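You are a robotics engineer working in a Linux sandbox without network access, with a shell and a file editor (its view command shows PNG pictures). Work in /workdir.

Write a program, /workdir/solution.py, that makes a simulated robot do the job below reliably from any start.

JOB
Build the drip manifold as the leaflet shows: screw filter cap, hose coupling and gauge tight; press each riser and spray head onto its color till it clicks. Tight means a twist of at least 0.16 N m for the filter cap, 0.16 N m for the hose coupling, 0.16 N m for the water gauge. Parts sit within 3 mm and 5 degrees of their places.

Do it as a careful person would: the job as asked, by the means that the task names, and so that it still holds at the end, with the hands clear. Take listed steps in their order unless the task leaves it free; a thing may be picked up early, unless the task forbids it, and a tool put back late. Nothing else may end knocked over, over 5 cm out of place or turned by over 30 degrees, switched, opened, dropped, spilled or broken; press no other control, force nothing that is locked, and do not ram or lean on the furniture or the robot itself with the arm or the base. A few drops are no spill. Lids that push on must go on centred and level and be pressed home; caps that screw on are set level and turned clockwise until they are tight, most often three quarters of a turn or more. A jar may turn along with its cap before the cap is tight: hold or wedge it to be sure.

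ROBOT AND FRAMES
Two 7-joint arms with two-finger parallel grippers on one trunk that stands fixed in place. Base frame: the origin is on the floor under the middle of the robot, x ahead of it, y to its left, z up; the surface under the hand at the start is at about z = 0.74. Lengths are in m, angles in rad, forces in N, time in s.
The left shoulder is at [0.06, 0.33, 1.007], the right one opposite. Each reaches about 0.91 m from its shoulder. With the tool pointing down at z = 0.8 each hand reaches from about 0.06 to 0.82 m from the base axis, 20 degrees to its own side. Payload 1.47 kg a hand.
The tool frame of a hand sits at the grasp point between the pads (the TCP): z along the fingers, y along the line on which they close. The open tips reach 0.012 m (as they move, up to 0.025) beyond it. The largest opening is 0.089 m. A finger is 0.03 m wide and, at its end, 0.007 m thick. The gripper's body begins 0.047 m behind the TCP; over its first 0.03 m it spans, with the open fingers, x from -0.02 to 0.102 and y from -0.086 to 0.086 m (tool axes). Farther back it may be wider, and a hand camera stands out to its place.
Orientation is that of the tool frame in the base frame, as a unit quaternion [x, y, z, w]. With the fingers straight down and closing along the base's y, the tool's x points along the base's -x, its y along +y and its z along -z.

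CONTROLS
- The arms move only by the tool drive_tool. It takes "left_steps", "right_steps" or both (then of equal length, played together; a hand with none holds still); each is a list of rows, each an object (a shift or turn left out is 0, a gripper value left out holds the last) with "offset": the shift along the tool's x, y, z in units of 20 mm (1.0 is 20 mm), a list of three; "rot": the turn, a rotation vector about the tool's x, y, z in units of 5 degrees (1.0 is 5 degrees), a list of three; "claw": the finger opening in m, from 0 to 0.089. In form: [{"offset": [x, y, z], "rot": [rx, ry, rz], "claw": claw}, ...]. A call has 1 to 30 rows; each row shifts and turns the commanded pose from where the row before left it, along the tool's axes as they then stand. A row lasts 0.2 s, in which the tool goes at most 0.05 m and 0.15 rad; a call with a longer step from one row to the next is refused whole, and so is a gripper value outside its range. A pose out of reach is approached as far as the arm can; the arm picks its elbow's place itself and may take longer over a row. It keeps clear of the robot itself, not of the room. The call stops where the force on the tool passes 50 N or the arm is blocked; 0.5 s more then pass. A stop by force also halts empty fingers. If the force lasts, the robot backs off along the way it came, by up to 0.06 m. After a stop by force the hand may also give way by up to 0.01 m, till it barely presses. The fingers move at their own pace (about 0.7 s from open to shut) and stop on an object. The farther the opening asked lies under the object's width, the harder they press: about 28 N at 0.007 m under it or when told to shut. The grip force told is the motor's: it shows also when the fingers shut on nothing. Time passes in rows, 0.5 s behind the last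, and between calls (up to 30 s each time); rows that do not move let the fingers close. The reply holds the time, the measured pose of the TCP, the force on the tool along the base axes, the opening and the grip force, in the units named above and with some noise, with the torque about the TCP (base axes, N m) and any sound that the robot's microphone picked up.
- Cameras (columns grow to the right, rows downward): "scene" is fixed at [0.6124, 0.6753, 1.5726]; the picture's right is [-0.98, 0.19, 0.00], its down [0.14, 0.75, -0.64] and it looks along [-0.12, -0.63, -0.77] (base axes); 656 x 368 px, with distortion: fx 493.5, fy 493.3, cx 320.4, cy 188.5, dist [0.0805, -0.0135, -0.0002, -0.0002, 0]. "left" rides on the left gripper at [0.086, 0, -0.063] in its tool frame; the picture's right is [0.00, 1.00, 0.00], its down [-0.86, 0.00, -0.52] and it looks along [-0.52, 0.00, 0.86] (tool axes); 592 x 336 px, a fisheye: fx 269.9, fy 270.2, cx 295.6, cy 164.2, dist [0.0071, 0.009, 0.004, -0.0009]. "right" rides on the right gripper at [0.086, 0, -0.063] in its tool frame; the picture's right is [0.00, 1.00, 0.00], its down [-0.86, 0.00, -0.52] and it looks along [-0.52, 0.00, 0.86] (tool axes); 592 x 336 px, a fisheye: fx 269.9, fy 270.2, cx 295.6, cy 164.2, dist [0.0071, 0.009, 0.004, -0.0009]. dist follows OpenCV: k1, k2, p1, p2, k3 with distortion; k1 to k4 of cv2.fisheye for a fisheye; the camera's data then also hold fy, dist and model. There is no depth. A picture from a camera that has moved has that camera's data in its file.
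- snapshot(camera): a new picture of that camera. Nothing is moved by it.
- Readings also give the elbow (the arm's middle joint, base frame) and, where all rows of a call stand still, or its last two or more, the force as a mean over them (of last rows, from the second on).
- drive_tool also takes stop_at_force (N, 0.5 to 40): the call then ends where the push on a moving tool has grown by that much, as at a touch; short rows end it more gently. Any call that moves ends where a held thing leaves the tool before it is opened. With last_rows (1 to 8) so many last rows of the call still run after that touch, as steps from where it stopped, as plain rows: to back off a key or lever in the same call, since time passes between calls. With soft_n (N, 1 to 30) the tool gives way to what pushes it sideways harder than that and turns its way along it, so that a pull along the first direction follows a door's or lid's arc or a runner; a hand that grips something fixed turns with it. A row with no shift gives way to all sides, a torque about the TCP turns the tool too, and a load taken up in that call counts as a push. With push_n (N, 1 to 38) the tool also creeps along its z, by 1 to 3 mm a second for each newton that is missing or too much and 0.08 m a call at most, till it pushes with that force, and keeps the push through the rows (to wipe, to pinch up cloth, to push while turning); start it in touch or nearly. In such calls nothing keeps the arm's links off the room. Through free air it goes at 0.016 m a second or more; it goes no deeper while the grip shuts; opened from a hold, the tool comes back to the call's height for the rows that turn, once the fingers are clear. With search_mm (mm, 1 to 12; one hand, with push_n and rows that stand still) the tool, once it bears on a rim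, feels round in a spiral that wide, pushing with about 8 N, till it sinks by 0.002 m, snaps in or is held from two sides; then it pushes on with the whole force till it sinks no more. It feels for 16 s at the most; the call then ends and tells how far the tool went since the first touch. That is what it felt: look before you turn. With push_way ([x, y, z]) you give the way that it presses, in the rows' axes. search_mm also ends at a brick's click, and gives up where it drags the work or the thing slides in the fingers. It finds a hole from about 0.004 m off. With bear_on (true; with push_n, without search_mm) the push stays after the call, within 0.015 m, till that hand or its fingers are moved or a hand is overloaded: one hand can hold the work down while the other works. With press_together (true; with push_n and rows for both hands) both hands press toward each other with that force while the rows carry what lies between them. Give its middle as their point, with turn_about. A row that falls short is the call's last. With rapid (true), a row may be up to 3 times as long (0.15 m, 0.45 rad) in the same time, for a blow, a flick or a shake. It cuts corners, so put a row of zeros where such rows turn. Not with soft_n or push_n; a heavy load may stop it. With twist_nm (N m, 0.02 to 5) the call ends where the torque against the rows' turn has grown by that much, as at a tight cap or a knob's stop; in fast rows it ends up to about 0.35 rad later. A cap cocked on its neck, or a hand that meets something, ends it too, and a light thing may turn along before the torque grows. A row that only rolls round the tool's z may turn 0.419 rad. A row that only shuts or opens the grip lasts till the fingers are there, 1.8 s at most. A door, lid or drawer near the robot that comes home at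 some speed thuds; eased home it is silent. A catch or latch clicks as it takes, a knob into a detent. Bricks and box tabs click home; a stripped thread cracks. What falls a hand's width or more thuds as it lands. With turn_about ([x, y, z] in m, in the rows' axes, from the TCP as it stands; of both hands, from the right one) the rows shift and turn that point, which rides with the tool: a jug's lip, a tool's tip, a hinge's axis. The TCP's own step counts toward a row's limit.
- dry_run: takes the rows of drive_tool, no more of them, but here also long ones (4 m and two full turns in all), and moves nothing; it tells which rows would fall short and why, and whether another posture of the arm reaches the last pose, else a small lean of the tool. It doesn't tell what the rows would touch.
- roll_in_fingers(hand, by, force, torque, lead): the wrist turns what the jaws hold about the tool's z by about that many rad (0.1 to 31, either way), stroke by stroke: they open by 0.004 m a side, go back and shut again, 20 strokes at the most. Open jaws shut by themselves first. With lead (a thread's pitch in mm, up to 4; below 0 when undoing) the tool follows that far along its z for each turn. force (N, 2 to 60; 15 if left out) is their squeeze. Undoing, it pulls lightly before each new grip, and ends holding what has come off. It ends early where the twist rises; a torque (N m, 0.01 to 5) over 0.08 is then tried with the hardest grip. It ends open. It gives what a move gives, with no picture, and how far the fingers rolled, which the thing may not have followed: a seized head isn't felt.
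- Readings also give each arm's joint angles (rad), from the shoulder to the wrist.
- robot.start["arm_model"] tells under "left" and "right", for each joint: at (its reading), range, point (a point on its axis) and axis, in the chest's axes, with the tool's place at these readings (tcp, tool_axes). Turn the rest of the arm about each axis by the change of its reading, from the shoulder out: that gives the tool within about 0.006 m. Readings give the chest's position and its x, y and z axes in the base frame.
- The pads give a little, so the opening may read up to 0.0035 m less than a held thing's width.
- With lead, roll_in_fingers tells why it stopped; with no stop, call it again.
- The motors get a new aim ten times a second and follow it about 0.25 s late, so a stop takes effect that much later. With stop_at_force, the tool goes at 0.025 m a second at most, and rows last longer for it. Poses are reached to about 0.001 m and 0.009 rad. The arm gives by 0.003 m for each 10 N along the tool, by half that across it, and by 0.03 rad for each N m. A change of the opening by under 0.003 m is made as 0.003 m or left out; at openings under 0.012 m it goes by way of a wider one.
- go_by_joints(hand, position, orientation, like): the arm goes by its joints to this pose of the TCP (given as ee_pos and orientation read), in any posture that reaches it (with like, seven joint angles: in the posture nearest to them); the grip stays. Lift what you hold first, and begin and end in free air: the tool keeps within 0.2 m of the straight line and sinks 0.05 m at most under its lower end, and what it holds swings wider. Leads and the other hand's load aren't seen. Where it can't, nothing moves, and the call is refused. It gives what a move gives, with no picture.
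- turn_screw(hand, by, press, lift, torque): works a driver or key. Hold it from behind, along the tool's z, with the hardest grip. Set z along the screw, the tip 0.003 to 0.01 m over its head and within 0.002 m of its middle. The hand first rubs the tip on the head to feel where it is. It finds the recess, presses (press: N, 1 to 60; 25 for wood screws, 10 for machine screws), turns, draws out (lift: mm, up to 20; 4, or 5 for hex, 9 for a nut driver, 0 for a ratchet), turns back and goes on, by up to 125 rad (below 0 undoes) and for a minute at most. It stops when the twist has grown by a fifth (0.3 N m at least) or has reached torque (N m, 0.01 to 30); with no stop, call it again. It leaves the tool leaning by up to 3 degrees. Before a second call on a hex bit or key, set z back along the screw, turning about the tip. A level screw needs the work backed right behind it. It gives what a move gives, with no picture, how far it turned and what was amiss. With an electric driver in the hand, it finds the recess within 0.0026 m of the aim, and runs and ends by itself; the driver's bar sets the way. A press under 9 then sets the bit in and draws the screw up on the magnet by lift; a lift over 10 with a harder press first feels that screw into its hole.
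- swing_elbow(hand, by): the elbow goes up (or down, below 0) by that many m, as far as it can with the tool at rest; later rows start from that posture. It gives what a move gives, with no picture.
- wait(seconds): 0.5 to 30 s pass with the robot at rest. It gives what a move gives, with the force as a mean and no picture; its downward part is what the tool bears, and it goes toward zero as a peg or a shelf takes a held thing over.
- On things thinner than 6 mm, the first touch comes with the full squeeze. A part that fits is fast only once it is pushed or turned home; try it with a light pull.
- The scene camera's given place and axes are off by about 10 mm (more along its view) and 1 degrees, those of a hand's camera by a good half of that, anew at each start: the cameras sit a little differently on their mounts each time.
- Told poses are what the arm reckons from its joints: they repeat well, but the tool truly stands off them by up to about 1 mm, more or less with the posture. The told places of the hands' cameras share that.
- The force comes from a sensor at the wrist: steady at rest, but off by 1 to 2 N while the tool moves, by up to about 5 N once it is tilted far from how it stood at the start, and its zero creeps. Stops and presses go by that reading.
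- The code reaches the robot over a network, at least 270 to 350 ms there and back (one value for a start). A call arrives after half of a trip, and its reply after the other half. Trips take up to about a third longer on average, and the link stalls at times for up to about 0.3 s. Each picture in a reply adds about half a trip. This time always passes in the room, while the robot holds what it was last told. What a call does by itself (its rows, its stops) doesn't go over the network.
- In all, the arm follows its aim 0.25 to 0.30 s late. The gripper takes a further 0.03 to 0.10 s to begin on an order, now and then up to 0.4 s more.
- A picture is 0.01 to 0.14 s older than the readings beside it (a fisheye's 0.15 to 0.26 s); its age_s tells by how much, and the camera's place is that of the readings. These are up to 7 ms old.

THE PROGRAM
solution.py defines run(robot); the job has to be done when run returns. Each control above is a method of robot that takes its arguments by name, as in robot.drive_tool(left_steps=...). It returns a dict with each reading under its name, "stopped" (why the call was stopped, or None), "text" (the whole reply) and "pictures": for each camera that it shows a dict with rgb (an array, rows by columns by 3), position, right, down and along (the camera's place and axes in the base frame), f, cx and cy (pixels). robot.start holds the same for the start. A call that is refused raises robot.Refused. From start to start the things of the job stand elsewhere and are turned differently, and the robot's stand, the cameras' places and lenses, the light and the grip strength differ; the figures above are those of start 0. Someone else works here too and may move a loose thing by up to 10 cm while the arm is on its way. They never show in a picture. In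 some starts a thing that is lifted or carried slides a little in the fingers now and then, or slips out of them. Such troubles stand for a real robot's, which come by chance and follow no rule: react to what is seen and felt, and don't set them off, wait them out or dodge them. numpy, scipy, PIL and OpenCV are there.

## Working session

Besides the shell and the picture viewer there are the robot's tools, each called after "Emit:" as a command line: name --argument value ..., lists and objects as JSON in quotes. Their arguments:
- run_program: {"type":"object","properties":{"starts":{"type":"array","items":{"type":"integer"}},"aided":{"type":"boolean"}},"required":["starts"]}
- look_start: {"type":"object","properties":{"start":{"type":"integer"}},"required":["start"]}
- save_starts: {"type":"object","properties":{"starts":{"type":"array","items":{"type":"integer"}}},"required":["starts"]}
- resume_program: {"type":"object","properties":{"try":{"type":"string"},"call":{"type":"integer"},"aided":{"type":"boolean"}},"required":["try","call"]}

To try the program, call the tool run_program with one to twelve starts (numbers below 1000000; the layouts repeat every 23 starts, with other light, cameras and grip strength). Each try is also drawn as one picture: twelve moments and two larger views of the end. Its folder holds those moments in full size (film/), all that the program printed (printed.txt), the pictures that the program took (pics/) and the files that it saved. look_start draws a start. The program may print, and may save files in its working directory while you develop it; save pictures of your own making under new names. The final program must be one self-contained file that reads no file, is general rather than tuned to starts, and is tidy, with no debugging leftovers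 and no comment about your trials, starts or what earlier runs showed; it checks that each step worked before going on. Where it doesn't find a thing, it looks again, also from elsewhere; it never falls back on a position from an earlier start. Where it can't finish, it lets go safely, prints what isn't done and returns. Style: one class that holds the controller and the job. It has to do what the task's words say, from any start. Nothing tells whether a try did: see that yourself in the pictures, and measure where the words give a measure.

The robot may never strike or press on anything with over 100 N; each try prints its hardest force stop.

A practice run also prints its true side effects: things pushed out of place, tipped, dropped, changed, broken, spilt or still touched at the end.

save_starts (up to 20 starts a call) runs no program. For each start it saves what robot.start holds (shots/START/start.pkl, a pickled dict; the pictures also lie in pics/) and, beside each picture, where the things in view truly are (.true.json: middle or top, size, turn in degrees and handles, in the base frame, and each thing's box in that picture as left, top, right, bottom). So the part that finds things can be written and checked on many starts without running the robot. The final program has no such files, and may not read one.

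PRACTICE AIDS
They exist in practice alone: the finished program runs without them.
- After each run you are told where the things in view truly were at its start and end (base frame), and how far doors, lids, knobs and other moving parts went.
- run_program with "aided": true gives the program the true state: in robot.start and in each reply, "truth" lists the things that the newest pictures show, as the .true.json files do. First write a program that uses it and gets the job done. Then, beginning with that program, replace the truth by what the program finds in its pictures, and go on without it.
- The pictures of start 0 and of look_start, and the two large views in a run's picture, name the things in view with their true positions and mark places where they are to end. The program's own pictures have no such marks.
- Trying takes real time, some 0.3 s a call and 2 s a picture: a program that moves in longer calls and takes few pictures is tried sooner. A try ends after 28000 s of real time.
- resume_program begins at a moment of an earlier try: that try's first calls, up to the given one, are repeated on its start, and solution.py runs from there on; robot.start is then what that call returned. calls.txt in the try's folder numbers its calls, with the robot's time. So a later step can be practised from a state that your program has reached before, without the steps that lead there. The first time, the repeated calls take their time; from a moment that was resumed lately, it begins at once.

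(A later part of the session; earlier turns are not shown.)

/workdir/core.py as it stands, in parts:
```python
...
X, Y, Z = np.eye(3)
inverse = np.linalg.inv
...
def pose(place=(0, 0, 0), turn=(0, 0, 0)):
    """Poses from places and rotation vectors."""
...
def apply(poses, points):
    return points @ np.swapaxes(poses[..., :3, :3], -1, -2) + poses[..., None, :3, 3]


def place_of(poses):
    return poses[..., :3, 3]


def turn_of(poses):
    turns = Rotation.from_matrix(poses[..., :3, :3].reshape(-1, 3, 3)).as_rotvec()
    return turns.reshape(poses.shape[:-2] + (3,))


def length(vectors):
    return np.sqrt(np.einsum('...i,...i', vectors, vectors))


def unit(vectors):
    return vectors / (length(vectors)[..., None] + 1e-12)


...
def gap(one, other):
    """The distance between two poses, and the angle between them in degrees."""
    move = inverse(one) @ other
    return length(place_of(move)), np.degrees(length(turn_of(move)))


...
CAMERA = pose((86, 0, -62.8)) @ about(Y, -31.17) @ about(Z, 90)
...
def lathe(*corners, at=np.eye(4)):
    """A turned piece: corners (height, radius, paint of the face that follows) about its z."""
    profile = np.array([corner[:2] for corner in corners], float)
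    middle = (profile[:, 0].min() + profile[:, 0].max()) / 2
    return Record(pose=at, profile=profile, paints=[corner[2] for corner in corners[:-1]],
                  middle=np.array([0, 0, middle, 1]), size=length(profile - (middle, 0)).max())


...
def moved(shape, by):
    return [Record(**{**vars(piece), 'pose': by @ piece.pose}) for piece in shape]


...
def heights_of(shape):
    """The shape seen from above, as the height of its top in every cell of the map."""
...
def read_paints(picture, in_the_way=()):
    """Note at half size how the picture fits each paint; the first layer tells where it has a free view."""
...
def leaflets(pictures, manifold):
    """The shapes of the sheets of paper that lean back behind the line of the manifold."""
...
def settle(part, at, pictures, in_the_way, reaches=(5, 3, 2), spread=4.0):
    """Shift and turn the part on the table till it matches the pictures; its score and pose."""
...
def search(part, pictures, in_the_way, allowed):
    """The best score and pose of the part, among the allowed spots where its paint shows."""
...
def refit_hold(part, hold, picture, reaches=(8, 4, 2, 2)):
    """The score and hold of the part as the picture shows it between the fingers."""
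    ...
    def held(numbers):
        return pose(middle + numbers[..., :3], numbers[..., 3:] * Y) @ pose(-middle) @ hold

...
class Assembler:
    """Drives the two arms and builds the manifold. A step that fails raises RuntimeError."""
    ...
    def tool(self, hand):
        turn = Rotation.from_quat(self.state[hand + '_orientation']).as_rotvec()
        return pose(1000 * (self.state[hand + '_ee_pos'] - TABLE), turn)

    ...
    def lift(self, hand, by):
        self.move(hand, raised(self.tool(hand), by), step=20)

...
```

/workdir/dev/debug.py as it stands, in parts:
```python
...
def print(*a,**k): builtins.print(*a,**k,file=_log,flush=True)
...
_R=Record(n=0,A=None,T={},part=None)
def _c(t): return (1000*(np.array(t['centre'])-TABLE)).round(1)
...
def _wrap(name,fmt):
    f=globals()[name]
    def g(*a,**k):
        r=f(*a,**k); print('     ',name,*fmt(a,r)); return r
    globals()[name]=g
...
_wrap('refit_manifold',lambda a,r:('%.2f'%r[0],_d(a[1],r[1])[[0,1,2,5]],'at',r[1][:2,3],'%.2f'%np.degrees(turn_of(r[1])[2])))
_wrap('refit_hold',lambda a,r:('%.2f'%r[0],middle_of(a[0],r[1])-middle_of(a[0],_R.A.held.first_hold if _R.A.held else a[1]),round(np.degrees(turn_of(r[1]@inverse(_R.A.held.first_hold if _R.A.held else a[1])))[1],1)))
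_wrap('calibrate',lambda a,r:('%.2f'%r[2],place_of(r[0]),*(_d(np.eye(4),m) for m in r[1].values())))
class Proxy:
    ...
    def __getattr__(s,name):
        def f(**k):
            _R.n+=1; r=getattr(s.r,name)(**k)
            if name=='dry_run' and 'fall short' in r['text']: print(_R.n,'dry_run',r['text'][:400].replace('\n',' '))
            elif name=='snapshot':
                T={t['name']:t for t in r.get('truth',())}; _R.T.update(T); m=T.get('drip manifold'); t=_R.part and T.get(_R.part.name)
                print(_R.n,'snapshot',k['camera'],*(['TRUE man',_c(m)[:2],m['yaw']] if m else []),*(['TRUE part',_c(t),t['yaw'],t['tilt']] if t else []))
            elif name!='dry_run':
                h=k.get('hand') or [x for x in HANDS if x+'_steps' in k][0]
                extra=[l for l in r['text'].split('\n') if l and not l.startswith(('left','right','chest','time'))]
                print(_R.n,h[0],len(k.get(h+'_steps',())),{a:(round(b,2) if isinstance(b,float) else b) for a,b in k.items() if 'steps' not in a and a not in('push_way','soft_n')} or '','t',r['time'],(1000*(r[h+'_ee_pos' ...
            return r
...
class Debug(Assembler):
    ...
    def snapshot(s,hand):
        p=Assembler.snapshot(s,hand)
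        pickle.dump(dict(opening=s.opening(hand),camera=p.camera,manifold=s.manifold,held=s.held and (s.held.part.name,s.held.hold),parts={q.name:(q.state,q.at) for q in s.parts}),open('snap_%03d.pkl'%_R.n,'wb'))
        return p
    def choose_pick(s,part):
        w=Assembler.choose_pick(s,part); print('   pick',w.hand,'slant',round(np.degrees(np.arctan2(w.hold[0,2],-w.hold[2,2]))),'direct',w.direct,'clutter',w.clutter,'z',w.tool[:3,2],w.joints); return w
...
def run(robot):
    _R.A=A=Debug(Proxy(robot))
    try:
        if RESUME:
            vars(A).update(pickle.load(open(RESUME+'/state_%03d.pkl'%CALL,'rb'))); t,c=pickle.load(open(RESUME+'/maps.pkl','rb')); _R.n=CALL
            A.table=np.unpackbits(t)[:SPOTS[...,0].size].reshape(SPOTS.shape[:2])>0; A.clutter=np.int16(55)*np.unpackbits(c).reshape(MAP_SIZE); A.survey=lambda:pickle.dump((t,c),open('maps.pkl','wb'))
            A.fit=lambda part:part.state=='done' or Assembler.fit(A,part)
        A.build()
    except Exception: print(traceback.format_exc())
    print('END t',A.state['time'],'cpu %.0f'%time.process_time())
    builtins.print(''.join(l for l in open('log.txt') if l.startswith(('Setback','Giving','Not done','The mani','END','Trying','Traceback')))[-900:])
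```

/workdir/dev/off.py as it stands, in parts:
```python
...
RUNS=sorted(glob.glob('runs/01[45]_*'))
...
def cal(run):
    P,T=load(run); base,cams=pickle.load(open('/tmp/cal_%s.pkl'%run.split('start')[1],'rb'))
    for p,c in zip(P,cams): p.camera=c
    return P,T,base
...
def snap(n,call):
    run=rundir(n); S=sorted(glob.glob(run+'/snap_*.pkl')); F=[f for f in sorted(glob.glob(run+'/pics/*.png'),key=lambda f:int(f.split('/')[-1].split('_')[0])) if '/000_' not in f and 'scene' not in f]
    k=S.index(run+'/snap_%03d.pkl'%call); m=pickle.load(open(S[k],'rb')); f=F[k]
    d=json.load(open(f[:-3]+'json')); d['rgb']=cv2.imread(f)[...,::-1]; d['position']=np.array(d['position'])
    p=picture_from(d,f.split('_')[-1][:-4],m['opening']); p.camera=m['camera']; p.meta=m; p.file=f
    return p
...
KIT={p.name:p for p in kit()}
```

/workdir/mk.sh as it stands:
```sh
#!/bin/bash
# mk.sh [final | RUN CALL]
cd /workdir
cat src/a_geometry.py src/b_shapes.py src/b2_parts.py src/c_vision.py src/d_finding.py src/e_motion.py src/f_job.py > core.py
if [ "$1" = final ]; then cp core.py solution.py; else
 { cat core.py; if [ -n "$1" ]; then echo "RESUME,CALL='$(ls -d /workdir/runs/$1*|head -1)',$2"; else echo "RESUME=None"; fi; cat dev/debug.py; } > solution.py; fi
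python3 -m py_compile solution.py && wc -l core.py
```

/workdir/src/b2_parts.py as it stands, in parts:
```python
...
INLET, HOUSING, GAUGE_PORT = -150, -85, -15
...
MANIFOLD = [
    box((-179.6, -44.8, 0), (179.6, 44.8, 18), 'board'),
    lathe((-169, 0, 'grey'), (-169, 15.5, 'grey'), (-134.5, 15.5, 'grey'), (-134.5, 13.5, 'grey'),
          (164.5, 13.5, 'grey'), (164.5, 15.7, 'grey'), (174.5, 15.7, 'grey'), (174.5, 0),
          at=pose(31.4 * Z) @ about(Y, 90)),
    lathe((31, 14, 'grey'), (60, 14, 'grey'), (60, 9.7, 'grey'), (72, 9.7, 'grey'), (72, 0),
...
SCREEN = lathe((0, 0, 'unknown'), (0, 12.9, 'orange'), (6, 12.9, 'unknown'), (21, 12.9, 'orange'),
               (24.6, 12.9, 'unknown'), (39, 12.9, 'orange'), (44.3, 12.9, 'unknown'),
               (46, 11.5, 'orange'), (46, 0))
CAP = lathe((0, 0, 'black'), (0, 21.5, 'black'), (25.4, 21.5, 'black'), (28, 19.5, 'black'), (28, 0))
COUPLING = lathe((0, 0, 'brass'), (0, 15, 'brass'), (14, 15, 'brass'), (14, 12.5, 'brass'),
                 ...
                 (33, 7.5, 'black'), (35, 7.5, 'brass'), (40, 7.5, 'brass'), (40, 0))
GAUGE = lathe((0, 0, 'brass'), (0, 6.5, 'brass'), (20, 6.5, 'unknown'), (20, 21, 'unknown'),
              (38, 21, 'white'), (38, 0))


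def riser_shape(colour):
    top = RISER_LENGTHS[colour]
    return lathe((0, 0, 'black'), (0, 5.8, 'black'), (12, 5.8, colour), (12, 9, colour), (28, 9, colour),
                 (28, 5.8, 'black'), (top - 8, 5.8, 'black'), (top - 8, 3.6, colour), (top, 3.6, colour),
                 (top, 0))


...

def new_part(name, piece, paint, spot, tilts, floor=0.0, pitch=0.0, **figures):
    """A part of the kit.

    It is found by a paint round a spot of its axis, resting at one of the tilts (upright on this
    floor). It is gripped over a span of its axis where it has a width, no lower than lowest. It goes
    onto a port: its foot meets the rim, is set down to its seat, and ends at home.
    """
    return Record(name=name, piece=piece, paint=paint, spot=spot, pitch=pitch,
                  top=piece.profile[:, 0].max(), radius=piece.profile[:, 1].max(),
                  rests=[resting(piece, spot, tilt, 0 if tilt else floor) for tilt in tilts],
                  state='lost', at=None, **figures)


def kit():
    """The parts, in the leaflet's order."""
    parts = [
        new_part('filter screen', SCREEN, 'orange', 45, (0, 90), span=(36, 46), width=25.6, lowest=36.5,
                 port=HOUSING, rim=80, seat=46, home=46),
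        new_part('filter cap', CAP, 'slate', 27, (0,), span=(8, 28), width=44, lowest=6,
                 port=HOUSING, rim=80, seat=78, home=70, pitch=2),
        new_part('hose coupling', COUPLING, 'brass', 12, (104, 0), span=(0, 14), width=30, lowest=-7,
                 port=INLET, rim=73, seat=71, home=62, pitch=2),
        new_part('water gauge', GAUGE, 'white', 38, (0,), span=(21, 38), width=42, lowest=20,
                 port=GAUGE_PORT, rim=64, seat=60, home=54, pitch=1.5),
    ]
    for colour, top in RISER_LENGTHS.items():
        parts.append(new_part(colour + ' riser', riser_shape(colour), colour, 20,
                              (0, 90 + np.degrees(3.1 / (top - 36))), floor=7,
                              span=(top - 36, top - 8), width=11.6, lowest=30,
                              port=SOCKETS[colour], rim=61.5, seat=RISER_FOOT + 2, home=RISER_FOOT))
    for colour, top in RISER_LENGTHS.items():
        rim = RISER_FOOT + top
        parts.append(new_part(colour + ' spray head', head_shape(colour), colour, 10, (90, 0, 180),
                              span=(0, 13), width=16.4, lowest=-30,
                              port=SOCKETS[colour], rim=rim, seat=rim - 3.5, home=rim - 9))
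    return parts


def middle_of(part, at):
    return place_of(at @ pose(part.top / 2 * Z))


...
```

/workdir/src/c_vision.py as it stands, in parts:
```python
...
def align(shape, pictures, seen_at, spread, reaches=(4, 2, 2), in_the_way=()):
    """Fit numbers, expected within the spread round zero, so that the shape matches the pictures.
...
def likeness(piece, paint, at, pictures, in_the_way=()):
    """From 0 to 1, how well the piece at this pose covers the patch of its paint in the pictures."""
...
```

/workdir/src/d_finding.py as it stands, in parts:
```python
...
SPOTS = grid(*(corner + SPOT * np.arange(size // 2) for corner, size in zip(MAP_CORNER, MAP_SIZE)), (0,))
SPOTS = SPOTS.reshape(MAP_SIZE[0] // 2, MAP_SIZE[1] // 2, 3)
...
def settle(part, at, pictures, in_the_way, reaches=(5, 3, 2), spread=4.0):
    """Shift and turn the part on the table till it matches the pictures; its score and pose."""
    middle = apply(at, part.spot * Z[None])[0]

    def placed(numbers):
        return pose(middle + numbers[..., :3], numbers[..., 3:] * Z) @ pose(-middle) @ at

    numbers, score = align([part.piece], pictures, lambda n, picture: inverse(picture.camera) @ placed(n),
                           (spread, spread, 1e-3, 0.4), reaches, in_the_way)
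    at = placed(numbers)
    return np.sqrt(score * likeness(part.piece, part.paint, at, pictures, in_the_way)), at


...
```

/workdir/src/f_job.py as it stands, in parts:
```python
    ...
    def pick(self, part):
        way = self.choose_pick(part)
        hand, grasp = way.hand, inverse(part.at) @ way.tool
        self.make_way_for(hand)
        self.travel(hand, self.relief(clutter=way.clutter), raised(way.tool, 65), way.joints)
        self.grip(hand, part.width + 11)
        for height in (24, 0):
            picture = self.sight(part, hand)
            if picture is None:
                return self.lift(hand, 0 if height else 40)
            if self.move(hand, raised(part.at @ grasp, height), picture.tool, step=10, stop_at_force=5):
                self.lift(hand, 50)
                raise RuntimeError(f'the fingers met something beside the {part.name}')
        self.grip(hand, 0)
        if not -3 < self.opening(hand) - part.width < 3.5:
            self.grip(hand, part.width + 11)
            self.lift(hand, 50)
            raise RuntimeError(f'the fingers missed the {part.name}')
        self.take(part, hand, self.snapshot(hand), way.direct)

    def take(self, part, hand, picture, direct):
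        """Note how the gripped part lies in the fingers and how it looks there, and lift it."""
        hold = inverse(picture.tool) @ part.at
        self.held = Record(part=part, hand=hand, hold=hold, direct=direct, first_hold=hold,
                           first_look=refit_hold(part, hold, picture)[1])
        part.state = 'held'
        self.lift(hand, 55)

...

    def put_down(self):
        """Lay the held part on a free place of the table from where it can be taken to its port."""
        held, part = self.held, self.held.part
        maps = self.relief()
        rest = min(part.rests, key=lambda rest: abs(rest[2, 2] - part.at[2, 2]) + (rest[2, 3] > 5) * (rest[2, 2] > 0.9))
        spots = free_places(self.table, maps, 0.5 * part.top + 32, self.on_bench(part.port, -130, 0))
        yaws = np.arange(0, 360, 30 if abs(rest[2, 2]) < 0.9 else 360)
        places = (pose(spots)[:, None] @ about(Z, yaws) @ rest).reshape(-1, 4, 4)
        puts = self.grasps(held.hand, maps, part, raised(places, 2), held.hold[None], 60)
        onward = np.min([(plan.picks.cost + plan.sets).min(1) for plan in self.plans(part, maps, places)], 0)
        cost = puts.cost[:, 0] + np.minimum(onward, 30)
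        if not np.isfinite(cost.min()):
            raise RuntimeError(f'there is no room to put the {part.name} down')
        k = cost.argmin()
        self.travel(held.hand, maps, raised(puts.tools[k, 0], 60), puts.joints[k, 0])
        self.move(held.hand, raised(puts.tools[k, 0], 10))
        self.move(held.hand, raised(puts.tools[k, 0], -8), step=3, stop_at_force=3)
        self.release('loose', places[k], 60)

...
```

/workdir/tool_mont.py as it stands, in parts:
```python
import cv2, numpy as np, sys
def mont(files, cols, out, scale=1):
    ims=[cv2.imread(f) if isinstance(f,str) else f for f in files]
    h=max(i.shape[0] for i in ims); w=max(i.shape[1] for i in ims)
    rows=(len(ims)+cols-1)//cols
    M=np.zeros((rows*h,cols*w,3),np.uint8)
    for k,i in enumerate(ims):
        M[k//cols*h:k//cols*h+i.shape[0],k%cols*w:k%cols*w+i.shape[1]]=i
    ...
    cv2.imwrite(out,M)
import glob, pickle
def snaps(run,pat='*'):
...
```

View /workdir/v/a.png

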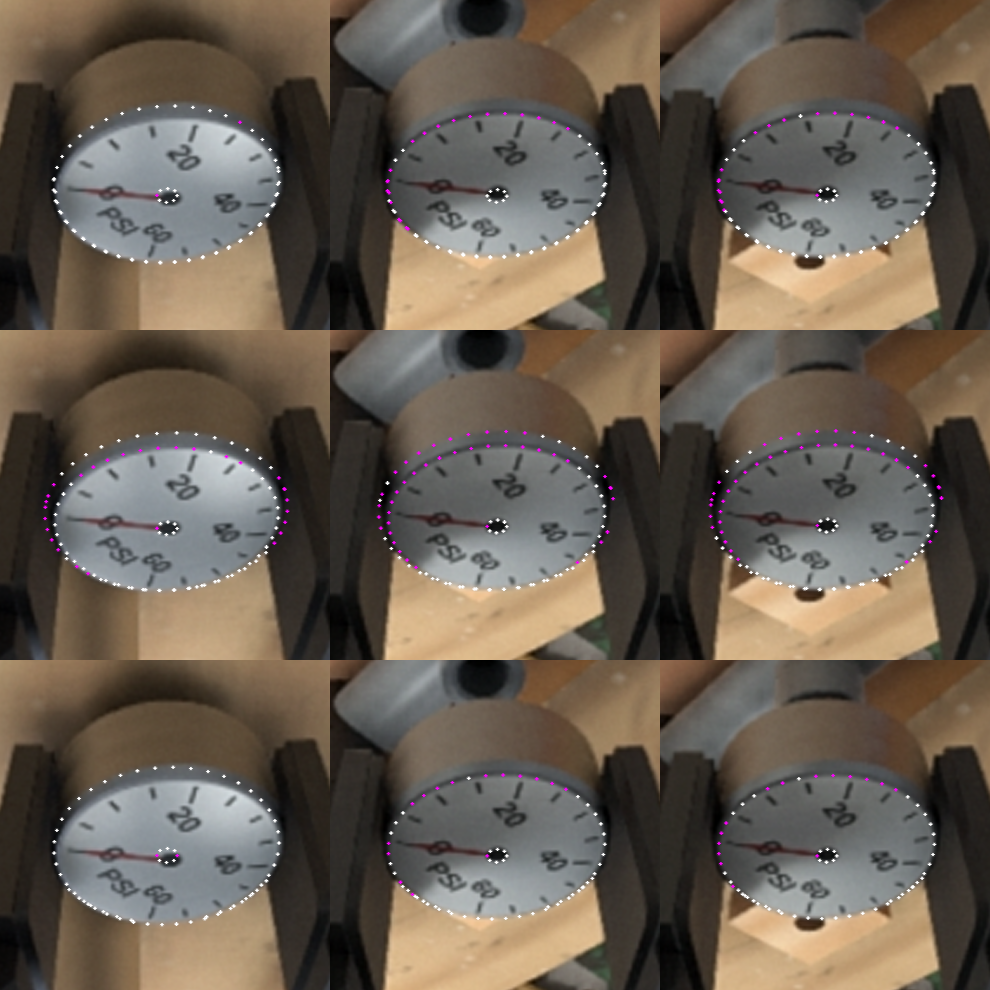

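```bash
cd /workdir && python3 - <<'E'
s=open('src/b2_parts.py').read()
a=s.index("GAUGE = lathe"); b=s.index("\n\ndef riser_shape")
s=s[:a]+'''GAUGE = lathe((0, 0, 'brass'), (0, 6.5, 'brass'), (20, 6.5, 'unknown'), (20, 21, 'unknown'),
              (36.5, 21, 'slate'), (37.9, 19.2, 'dial'), (37.9, 1.7, 'black'), (37.9, 0))
'''+s[b:]
open('src/b2_parts.py','w').write(s)
E
ls /tmp/cal_* ; cat > dev/t_search.py <<'E'
import sys
exec(open('dev/off.py').read())
V={'cap black':('filter cap',CAP,'slate'),
'cap slate top':('filter cap',lathe((0,0,'black'),(0,21.5,'black'),(25.4,21.5,'slate'),(28,19.5,'slate'),(28,0)),'slate'),
'cap slate':('filter cap',lathe((0,0,'slate'),(0,21.5,'slate'),(25.4,21.5,'slate'),(28,19.5,'slate'),(28,0)),'slate'),
'gauge':('water gauge',GAUGE,'white'),'screen':('filter screen',SCREEN,'orange')}
out={k:[] for k in V}
for run in RUNS:
    P,T,base=cal(run); things=moved(MANIFOLD,base)
    for p in P: read_paints(p)
    things+=leaflets(P,base)
    for p in P: read_paints(p,things)
    for k,(name,piece,paint) in V.items():
        part=KIT[name]; part.piece=piece; part.paint=paint
        s,at=search(part,P,things,~(heights_of(things)[::2,::2]>19)); out[k].append('%.2f/%.1f'%(s,length(place_of(at)[:2]-1000*np.array(T[name]['centre'][:2]))))
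for k in V: print(k,*out[k])
for k in list(V)[:3]:
    part=KIT['filter cap']; part.piece=V[k][1]; print(k,end=' ')
    for c in (73,75): s,a=settle(part,pose((462,219.5,0)),[snap(19,c)],[],(10,5,3,2)); print('%.2f'%s,place_of(a)[:2],end=' ')
    h=inverse(snap(19,78).tool)@pose((460.9,218.5,0))
    for c in (78,82,84): s,l=refit_hold(part,h,snap(19,c)); print('%.2f'%s,place_of(l)-place_of(h),end=' ')
    print()
E
./py dev/t_search.py
```

```text
/tmp/cal_100.pkl
/tmp/cal_103.pkl
/tmp/cal_115.pkl
/tmp/cal_120.pkl
/tmp/cal_125.pkl
/tmp/cal_128.pkl
/tmp/cal_131.pkl
/tmp/cal_137.pkl
cap black 0.68/1.4 0.76/0.4 0.64/3.9 0.76/1.0 0.59/1.0 0.69/0.7 0.68/0.7 0.69/0.7
cap slate top 0.80/1.4 0.82/0.4 0.76/3.9 0.83/1.0 0.80/0.9 0.80/0.7 0.85/0.8 0.83/0.7
cap slate 0.62/1.5 0.69/0.4 0.60/5.6 0.62/1.0 0.71/1.0 0.62/0.7 0.66/0.8 0.67/0.7
gauge 0.48/685.3 0.50/0.2 0.33/2.4 0.46/324.5 0.43/361.9 0.45/0.2 0.47/481.2 0.64/1.5
screen 0.54/0.8 0.56/0.6 0.53/1.7 0.63/0.9 0.62/0.6 0.55/1.1 0.63/0.7 0.52/1.4
cap black 0.86 [460.97 218.46] 0.79 [460.92 218.63] 0.70 [-0.34  0.55  0.13] 0.48 [-0.2   0.47 -0.02] 0.48 [-0.69  0.53  0.35] 
cap slate top 0.84 [460.95 218.46] 0.75 [460.88 218.66] 0.69 [-0.3   0.56  0.11] 0.43 [-0.13  0.45  0.03] 0.44 [-0.58  0.58  0.47] 
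cap slate 0.74 [460.93 218.44] 0.68 [460.91 218.75] 0.63 [-0.55  0.57  0.24] 0.48 [-0.25  0.46 -0.02] 0.48 [-0.41  0.6   0.36] 
```

```bash
cd /workdir && python3 - <<'E'
s=open('src/b2_parts.py').read()
s=s.replace("CAP = lathe((0, 0, 'black'), (0, 21.5, 'black'), (25.4, 21.5, 'black'), (28, 19.5, 'black'), (28, 0))","CAP = lathe((0, 0, 'black'), (0, 21.5, 'black'), (25.4, 21.5, 'slate'), (28, 19.5, 'slate'), (28, 0))")
s=s.replace("""(37.9, 1.7, 'black'), (37.9, 0))
""","""(37.9, 1.7, 'black'), (37.9, 0))
FAR_GAUGE = lathe((0, 0, 'brass'), (0, 6.5, 'brass'), (20, 6.5, 'unknown'), (20, 21, 'unknown'),
                  (38, 19.8, 'white'), (38, 0))
""")
s=s.replace("floor=0.0, pitch=0.0, **figures):","floor=0.0, pitch=0.0, from_afar=None, **figures):")
s=s.replace("return Record(name=name, piece=piece, paint=paint, spot=spot, pitch=pitch,","return Record(name=name, piece=piece, from_afar=from_afar or piece, paint=paint, spot=spot, pitch=pitch,")
s=s.replace("port=GAUGE_PORT, rim=64, seat=60, home=54, pitch=1.5)","port=GAUGE_PORT, rim=64, seat=60, home=54, pitch=1.5, from_afar=FAR_GAUGE)")
open('src/b2_parts.py','w').write(s)
s=open('src/d_finding.py').read()
s=s.replace("""    middle = apply(at, part.spot * Z[None])[0]

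    def placed(numbers):""","""    middle = apply(at, part.spot * Z[None])[0]
    close = any(length(place_of(picture.camera) - middle) < 200 for picture in pictures)
    piece = part.piece if close else part.from_afar

    def placed(numbers):""")
s=s.replace("numbers, score = align([part.piece], pictures, lambda n, picture: inverse(picture.camera) @ placed(n),","numbers, score = align([piece], pictures, lambda n, picture: inverse(picture.camera) @ placed(n),")
s=s.replace("likeness(part.piece, part.paint, at, pictures, in_the_way)), at","likeness(piece, part.paint, at, pictures, in_the_way)), at")
open('src/d_finding.py','w').write(s)
E
cat > dev/t_search.py <<'E'
import sys
exec(open('dev/off.py').read())
V={'gauge':('water gauge',FAR_GAUGE,'white'),'screen':('filter screen',SCREEN,'orange'),
'screen2':('filter screen',lathe((0,0,'unknown'),(0,12.9,'orange'),(6,12.9,'unknown'),(39,12.9,'orange'),(44.3,12.9,'orange'),(46,11.5,'orange'),(46,0)),'orange'),
'screen3':('filter screen',lathe((0,0,'unknown'),(0,12.9,'unknown'),(39,12.9,'orange'),(44.3,12.9,'orange'),(46,11.5,'orange'),(46,0)),'orange')}
out={k:[] for k in V}
for run in RUNS:
    P,T,base=cal(run); things=moved(MANIFOLD,base)
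    for p in P: read_paints(p)
    things+=leaflets(P,base)
    for p in P: read_paints(p,things)
    for k,(name,piece,paint) in V.items():
        part=KIT[name]; part.from_afar=piece; part.paint=paint; free=~(heights_of(things)[::2,::2]>19)
        s,at=search(part,P,things,free); s2,a2=search(part,P,things,free&(length(SPOTS-place_of(at))>50))
        out[k].append('%.2f/%.1f/%.2f'%(s,length(place_of(at)[:2]-1000*np.array(T[name]['centre'][:2])),s2))
for k in V: print(k,*out[k])
E
./py dev/t_search.py
```

```text
gauge 0.88/0.6/0.49 0.91/0.2/0.41 0.79/1.7/0.48 0.88/0.8/0.48 0.82/1.3/0.52 0.84/0.2/0.50 0.84/0.1/0.52 0.91/1.2/0.50
screen 0.54/0.8/0.31 0.56/0.6/0.36 0.53/1.7/0.25 0.63/0.9/0.30 0.62/0.6/0.30 0.55/1.1/0.30 0.63/0.7/0.31 0.52/1.4/0.28
screen2 0.69/0.8/0.38 0.69/0.8/0.40 0.67/1.8/0.35 0.75/1.1/0.38 0.72/0.5/0.38 0.66/1.0/0.37 0.76/0.7/0.41 0.66/1.2/0.37
screen3 0.78/0.9/0.55 0.75/1.0/0.52 0.79/1.6/0.44 0.79/1.0/0.56 0.75/0.6/0.57 0.77/1.1/0.57 0.84/0.7/0.54 0.77/1.5/0.55
```

```bash
cd /workdir && python3 - <<'E'
s=open('src/b2_parts.py').read()
s=s.replace("CAP = lathe(","""FAR_SCREEN = lathe((0, 0, 'unknown'), (0, 12.9, 'orange'), (6, 12.9, 'unknown'), (39, 12.9, 'orange'),
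                   (44.3, 12.9, 'orange'), (46, 11.5, 'orange'), (46, 0))
CAP = lathe(""")
s=s.replace("port=HOUSING, rim=80, seat=46, home=46)","port=HOUSING, rim=80, seat=46, home=46, from_afar=FAR_SCREEN)")
open('src/b2_parts.py','w').write(s)
s=open('src/f_job.py').read()
a=s.index("        self.take(part, hand, self.snapshot(hand), way.direct)"); b=s.index("    def put_down(self):")
s=s[:a]+'''        self.held = Record(part=part, hand=hand, hold=inverse(self.snapshot(hand).tool) @ part.at, direct=way.direct)
        part.state = 'held'
        self.lift(hand, 55)

    def check_hold(self, picture):
        """Follow the part if it has slid in the fingers. A picture tells little along the line of sight."""
        part, hold = self.held.part, self.held.hold
        down = -picture.tool[2, :3] * (1, 0, 1)
        score, look = max((refit_hold(part, pose(by * down) @ hold, picture) for by in (0, 4, 9)),
                          key=lambda entry: entry[0])
        if score > 0.3:
            shift, sight = middle_of(part, look) - middle_of(part, hold), middle_of(part, hold) - place_of(CAMERA)
            slid = abs(np.cross(shift, unit(sight))[1]) > 0.7 or length(shift) > 3 or gap(look, hold)[1] > 3
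            self.held.hold = look if slid else pose(shift * Y) @ hold

'''+s[b:]
open('src/f_job.py','w').write(s)
s=open('dev/debug.py').read()
a=s.index("_wrap('refit_hold'"); b=s.index("_wrap('calibrate'")
s=s[:a]+s[b:]
s=s.replace("    def choose_pick(s,part):","""    def check_hold(s,p):
        h=s.held; part=h.part; old=h.hold; down=-p.tool[2,:3]*(1,0,1)
        sc,l=max((refit_hold(part,pose(by*down)@old,p) for by in (0,4,9)),key=lambda e:e[0]); Assembler.check_hold(s,p); t=_R.now.get(part.name)
        print('      hold %.2f'%sc,middle_of(part,l)-middle_of(part,old),'%.1f'%np.degrees(turn_of(l@inverse(old)))[1],'SLID' if abs(h.hold[0,3]-old[0,3])>1e-6 else '',*(['true-old',apply(inverse(p.tool),_c(t)[None])[0]-middle_of(part,old),'tilt %.0f'%np.degrees(np.arccos(min(1,(p.tool@old)[2,2]))),t['tilt']] if t else []))
    def choose_pick(s,part):""")
s=s.replace("_R.T.update(T);","_R.T.update(T); _R.now=T;")
open('dev/debug.py','w').write(s)
E
./mk.sh 019 183; python3 - <<'E'
import pickle,sys
sys.path.insert(0,'/workdir')
E
grep -n "vars(A).update" dev/debug.py | cut -c1-80
python3 - <<'E'
s=open('/workdir/dev/debug.py').read()
s=s.replace("            A.table=np.unpackbits","""            for old,new in zip(A.parts,kit()): vars(old).update({k:v for k,v in vars(new).items() if k not in('state','at')})
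            A.table=np.unpackbits""")
open('/workdir/dev/debug.py','w').write(s)
E
./mk.sh 019 183
```

```text
1480 core.py
63:            vars(A).update(pickle.load(open(RESUME+'/state_%03d.pkl'%CALL,'rb
1480 core.py
```

Emit:
resume_program --try "019_start13" --call 183 --aided true

```text
start 13: the program ran to its end; ended at 1359 s after 576 calls; force stops 11, the hardest at 64 N; side effects: wj dr head green is still touched; picture: runs/020_start13/film.png
truly, at the start (base frame, m): drip manifold middle [0.605, 0.001, 0.78], turned -90.0 degrees; filter screen middle [0.764, 0.319, 0.763], turned -133.0 degrees; filter cap middle [0.46, 0.218, 0.754], turned 80.0 degrees; hose coupling middle [0.612, 0.294, 0.753], turned 72.0 degrees; water gauge middle [0.637, 0.386, 0.759], turned 133.0 degrees; red riser middle [0.517, -0.145, 0.748], turned 145.0 degrees; red spray head middle [0.439, 0.036, 0.748], turned -99.0 degrees; yellow riser middle [0.623, -0.26, 0.787], turned -85.0 degrees; yellow spray head middle [0.47, -0.189, 0.748], turned 15.0 degrees; green riser middle [0.462, -0.275, 0.795], turned -85.0 degrees; green spray head middle [0.482, 0.01, 0.748], turned 5.0 degrees; blue riser middle [0.569, -0.265, 0.802], turned -85.0 degrees; blue spray head middle [0.806, -0.278, 0.748], turned -143.0 degrees; gauge block middle [0.505, 0.12, 0.748], turned -90.0 degrees; riser block middle [0.542, -0.268, 0.749], turned -85.0 degrees; manifold leaflet middle [0.794, -0.027, 0.873], turned -90.0 degrees
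truly, at the end (base frame, m): drip manifold middle [0.61, 0.003, 0.78], turned -88.0 degrees; filter cap middle [0.607, 0.088, 0.824], turned 40.0 degrees; hose coupling middle [0.605, 0.153, 0.822], turned 163.0 degrees; water gauge middle [0.61, 0.018, 0.813], turned 85.0 degrees; red riser middle [0.612, -0.037, 0.823], turned -159.0 degrees; red spray head middle [0.612, -0.037, 0.858], turned 152.0 degrees; yellow riser middle [0.613, -0.074, 0.831], turned -28.0 degrees; yellow spray head middle [0.613, -0.074, 0.873], turned -163.0 degrees; green riser middle [0.614, -0.111, 0.838], turned -122.0 degrees; green spray head middle [0.29, -0.484, 1.05], turned 179.0 degrees; blue riser middle [0.616, -0.148, 0.846], turned -60.0 degrees; blue spray head middle [0.806, -0.278, 0.748], turned -143.0 degrees; end cap middle [0.47, 0.55, 0.747], turned -90.0 degrees; thumb nut middle [0.49, 0.463, 0.747], turned -90.0 degrees; thumb nut middle [0.56, 0.483, 0.747], turned -90.0 degrees; chain sprocket middle [0.548, 0.565, 0.749], turned -90.0 degrees
Setback: the yellow riser is not on its port.
Setback: the green spray head does not go onto its port.
Setback: the green spray head does not go onto its port.
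Setback: the green spray head does not go onto its port.
Setback: the green spray head does not go onto its port.
Setback: the green spray head does not go onto its port.
Giving up: the green spray head could not be fitted.
Not done: green spray head, blue spray head.
END t 1359.2 cpu 21
```

```bash
cd /workdir && cat > lg <<'E'
#!/bin/bash
# lg RUN [from-call to-call] : compact log
f=$(ls -d /workdir/runs/$1*|head -1)/log.txt
awk -v a=${2:-0} -v b=${3:-99999} '{ if ($1 ~ /^[0-9]+$/) n=$1+0; else if ($1=="==") {for(i=1;i<=NF;i++) if($i=="call") n=$(i+1)+0.5}; if (n>=a && n<=b) print }' $f | sed -E 's/ T \[[^]]*\]//; s/ q -?[0-9.]+ ?$//; s/ +/ /g; s/\[ /[/g; s/ \]/]/g; s/ snapshot (left|right)//; s/stop_at_force/saf/' | cut -c1-${W:-190}
E
chmod +x lg; grep -E "^==|Setback|pick |stroke|SLID|stopped" runs/020_start13/log.txt | sed -E 's/ +/ /g' | cut -c1-130 | head -100
```

```text
== water gauge loose call 183 t 358.4 cpu 0
 pick left slant 0 direct True clutter True z [ 0. -0. -1.] [-0.4 0.52 0.36 1.72 -0.22 0.94 -0.54]
== water gauge held call 193 t 374.3 cpu 1
== water gauge set call 202 t 388.5 cpu 1
 stroke left slant 0 angle 5.24 [ 0.77 0.67 -0.34 1.42 0.23 1.09 2.68]
235 l 18 {'twist_nm': 0.08} t 477.6 [608.3 18.4 98.7] F [ 0.6 -0.1 0.4] T [ 0.05 -0.01 -0.07] w 42.0 q [-0.06 0.86 0.84 1.43 -0.67
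== red riser loose call 241 t 485.2 cpu 2
 pick left slant 90 direct True clutter True z [-0.02 -0.1 -0.99] [ 1.03 0.75 -0.37 1.41 0.41 1. 1.89]
== red riser held call 251 t 503.5 cpu 2
== red riser set call 261 t 521.4 cpu 2
== yellow riser loose call 270 t 538.0 cpu 2
 pick right slant 0 direct True clutter True z [ 0. 0. -1.] [ 0.4 0.43 -0.32 1.76 0.16 0.98 -0.22]
== yellow riser held call 282 t 560.8 cpu 3
 hold 0.41 [ 0.34 -0.25 -1.86] 5.2 SLID true-old [-2.32 -0.14 -0.23] tilt 0 0
 hold 0.42 [-2.53 0.09 3.87] -6.7 SLID true-old [-2.98 -0.36 1.57] tilt 1 6
== yellow riser set call 297 t 584.3 cpu 3
Setback: the yellow riser is not on its port.
== yellow riser lost call 301 t 587.5 cpu 3
== yellow riser loose call 304 t 591.6 cpu 4
 pick left slant 90 direct True clutter True z [ 0.04 0.06 -1. ] [ 0.74 0.42 -0.01 1.89 -0.09 0.84 -1.36]
== yellow riser held call 316 t 614.1 cpu 4
== yellow riser set call 326 t 633.4 cpu 4
== green riser loose call 336 t 651.9 cpu 4
 pick right slant 0 direct True clutter True z [-0. 0. -1.] [ 0.34 -0.11 -0.2 2.39 -0.03 0.86 -2.45]
== green riser held call 348 t 673.5 cpu 5
 hold 0.62 [-2.02 -0.04 3.46] -2.3 SLID true-old [-2.18 -0.28 -0.36] tilt 0 0
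== green riser set call 358 t 688.4 cpu 5
== blue riser loose call 367 t 701.5 cpu 5
 pick right slant 0 direct True clutter True z [-0. 0. -1.] [ 0.37 0.21 -0.26 1.96 0.07 0.97 -1.72]
== blue riser held call 377 t 715.3 cpu 6
 hold 0.67 [-1.48 0.04 3.58] -2.4 SLID true-old [-2.21 -0.32 -0.01] tilt 0 0
 hold 0.58 [ 0.2 0.08 -1.48] 2.2 SLID true-old [-0.27 -0.81 -3.96] tilt 0 2
== blue riser set call 386 t 727.3 cpu 6
== red spray head loose call 395 t 740.8 cpu 6
 pick right slant 85 direct True clutter True z [ 0.01 0.09 -1. ] [ 1.06 0.35 -0.32 2.04 0.25 0.71 2.29]
== red spray head held call 406 t 762.2 cpu 7
== red spray head set call 415 t 778.0 cpu 7
424 r 6 {'push_n': 31.7} t 794.0 [611.2 -36.1 153. ] F [-0.1 -0.1 -0.2] T [ 0.02 -0.03 0.01] w 0.0 q 2.238 ['heard: snap', 'stops 
== yellow spray head loose call 425 t 795.6 cpu 7
 pick left slant -90 direct True clutter True z [ 0. 0. -1.] [ 0.91 0.79 0. 1.28 -0. 1.07 -1.99]
== yellow spray head held call 437 t 821.2 cpu 8
== yellow spray head set call 446 t 836.6 cpu 8
== green spray head loose call 456 t 856.8 cpu 9
 pick right slant -90 direct True clutter True z [ 0. 0. -1.] [ 0.37 0.42 0.34 1.93 -0.18 0.82 -2.44]
== green spray head loose call 463 t 871.3 cpu 9
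 pick right slant 0 direct True clutter True z [-0. 0. -1.] [ 0.84 0.39 -0.15 1.94 0.08 0.81 -2.49]
== green spray head loose call 467 t 876.0 cpu 9
 pick right slant -90 direct True clutter True z [ 0. 0. -1.] [ 0.39 0.4 0.33 1.95 -0.18 0.82 -2.49]
== green spray head held call 476 t 889.0 cpu 10
 hold 0.52 [-2.68 1.38 3. ] 3.3 SLID true-old [ 0.09 -0.08 -0.58] tilt 1 3
493 r 3 t 921.5 [ 610.3 -127.2 169.7] F [-0.6 -0.2 1.9] T [-0.01 -0.02 -0.09] w 16.5 q 0.546 ['stops so far: 2, the hardest at 52 
508 r 3 t 945.0 [ 610.9 -128.2 168.5] F [0.1 0. 0.2] T [ 0.08 -0.03 -0.09] w 16.5 q 0.545 ['stops so far: 3, the hardest at 53 N',
Setback: the green spray head does not go onto its port.
== green spray head held call 517 t 959.5 cpu 11
521 r 8 {'stop_at_force': 3} t 970.3 [513.7 -61.6 26. ] F [-0.3 0.6 0.3] T [-0.11 -0.03 0.01] w 16.5 q 1.349 ['stops so far: 3, th
== green spray head loose call 523 t 973.5 cpu 12
 pick right slant -90 direct True clutter True z [ 0. 0. -1.] [ 0.85 0.37 -0.33 1.99 0.16 0.8 1.48]
== green spray head held call 532 t 986.2 cpu 12
 hold 0.44 [-0.5 -0.4 -0.8] -0.4 SLID true-old [-0.68 0.64 -0.53] tilt 0 3
538 r 3 t 997.3 [ 618.6 -126.2 174.4] F [-2.2 -1.4 1.4] T [ 0.09 0.07 -0.13] w 16.5 q 0.792 ['stops so far: 4, the hardest at 61 N
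Setback: the green spray head does not go onto its port.
== green spray head held call 572 t 1051.3 cpu 13
576 r 7 {'stop_at_force': 3} t 1061.8 [516.5 -68.5 27. ] F [-0.7 0.2 -0.5] T [-0.03 -0.12 0.01] w 16.5 q 1.454 ['stops so far: 4, 
== green spray head loose call 578 t 1064.8 cpu 14
 pick right slant -90 direct True clutter True z [ 0. 0. -1.] [ 0.77 0.37 -0.27 1.98 0.14 0.8 1.47]
== green spray head loose call 584 t 1073.2 cpu 14
 pick right slant 0 direct True clutter True z [ 0. -0. -1.] [ 0.77 0.37 -0.26 1.99 0.13 0.8 1.47]
== green spray head loose call 588 t 1077.9 cpu 14
 pick right slant -90 direct True clutter True z [ 0. 0. -1.] [ 0.77 0.37 -0.26 1.99 0.13 0.8 1.48]
== green spray head held call 597 t 1090.6 cpu 15
603 r 3 t 1101.2 [ 618.8 -127.3 173.7] F [-3.8 -2.3 3.6] T [-0.02 0.12 -0.14] w 16.5 q 0.803 ['stops so far: 5, the hardest at 61 
618 r 3 t 1125.0 [ 616.9 -126.2 169.3] F [-4.3 -0.2 4.7] T [-0.1 0.04 -0.17] w 16.5 q 0.808 ['stops so far: 6, the hardest at 61 N
Setback: the green spray head does not go onto its port.
== green spray head held call 637 t 1155.3 cpu 16
641 r 7 {'stop_at_force': 3} t 1166.3 [510.8 -63.3 27. ] F [-0.4 0.4 -0.2] T [-0.05 -0.05 0.01] w 16.5 q 1.513 ['stops so far: 6, 
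== green spray head loose call 643 t 1169.5 cpu 17
 pick right slant -90 direct True clutter True z [ 0. 0. -1.] [ 0.66 0.35 -0.13 2. 0.06 0.79 1.54]
== green spray head held call 652 t 1181.9 cpu 17
658 r 3 t 1192.8 [ 620. -127.2 174. ] F [-3.6 -1.8 3.8] T [-0.08 0.08 -0.08] w 16.5 q 0.801 ['stops so far: 7, the hardest at 61 N
Setback: the green spray head does not go onto its port.
== green spray head held call 692 t 1246.3 cpu 18
696 r 7 {'stop_at_force': 3} t 1257.5 [510.4 -63.2 26.9] F [-0.5 0.6 -0.8] T [-0.07 -0.09 0. ] w 16.5 q 1.583 ['stops so far: 7, t
== green spray head loose call 698 t 1260.6 cpu 19
 pick right slant -90 direct True clutter True z [ 0. 0. -1.] [ 0.55 0.35 -0.01 2. 0.01 0.79 1.58]
== green spray head loose call 704 t 1268.8 cpu 19
 pick right slant 0 direct True clutter True z [ 0. -0. -1.] [ 0.55 0.35 -0.01 2. 0. 0.79 1.58]
== green spray head loose call 708 t 1273.5 cpu 20
 pick right slant -90 direct True clutter True z [ 0. 0. -1.] [ 0.55 0.35 -0.01 2. 0.01 0.79 1.58]
== green spray head held call 717 t 1286.1 cpu 20
723 r 4 t 1297.0 [ 621.2 -130. 175.7] F [-2.6 -1.5 3.9] T [-0.01 0.1 -0.03] w 16.5 q 0.831 ['stops so far: 8, the hardest at 64 N'
733 r 4 t 1312.9 [ 620.6 -130.6 175.8] F [-1.8 -1.3 3.4] T [ 0.03 0.1 -0.04] w 16.5 q 0.829 ['stops so far: 9, the hardest at 64 N
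743 r 4 t 1329.1 [ 620.5 -130.8 175.9] F [-2.3 -1.9 3.4] T [ 0.02 0.09 -0.08] w 16.5 q 0.838 ['stops so far: 10, the hardest at 64
753 r 4 t 1345.2 [ 621.1 -132. 175.6] F [-1.6 -1.9 3. ] T [ 0.03 0.08 -0.04] w 16.5 q 0.848 ['stops so far: 11, the hardest at 64 
Setback: the green spray head does not go onto its port.
```

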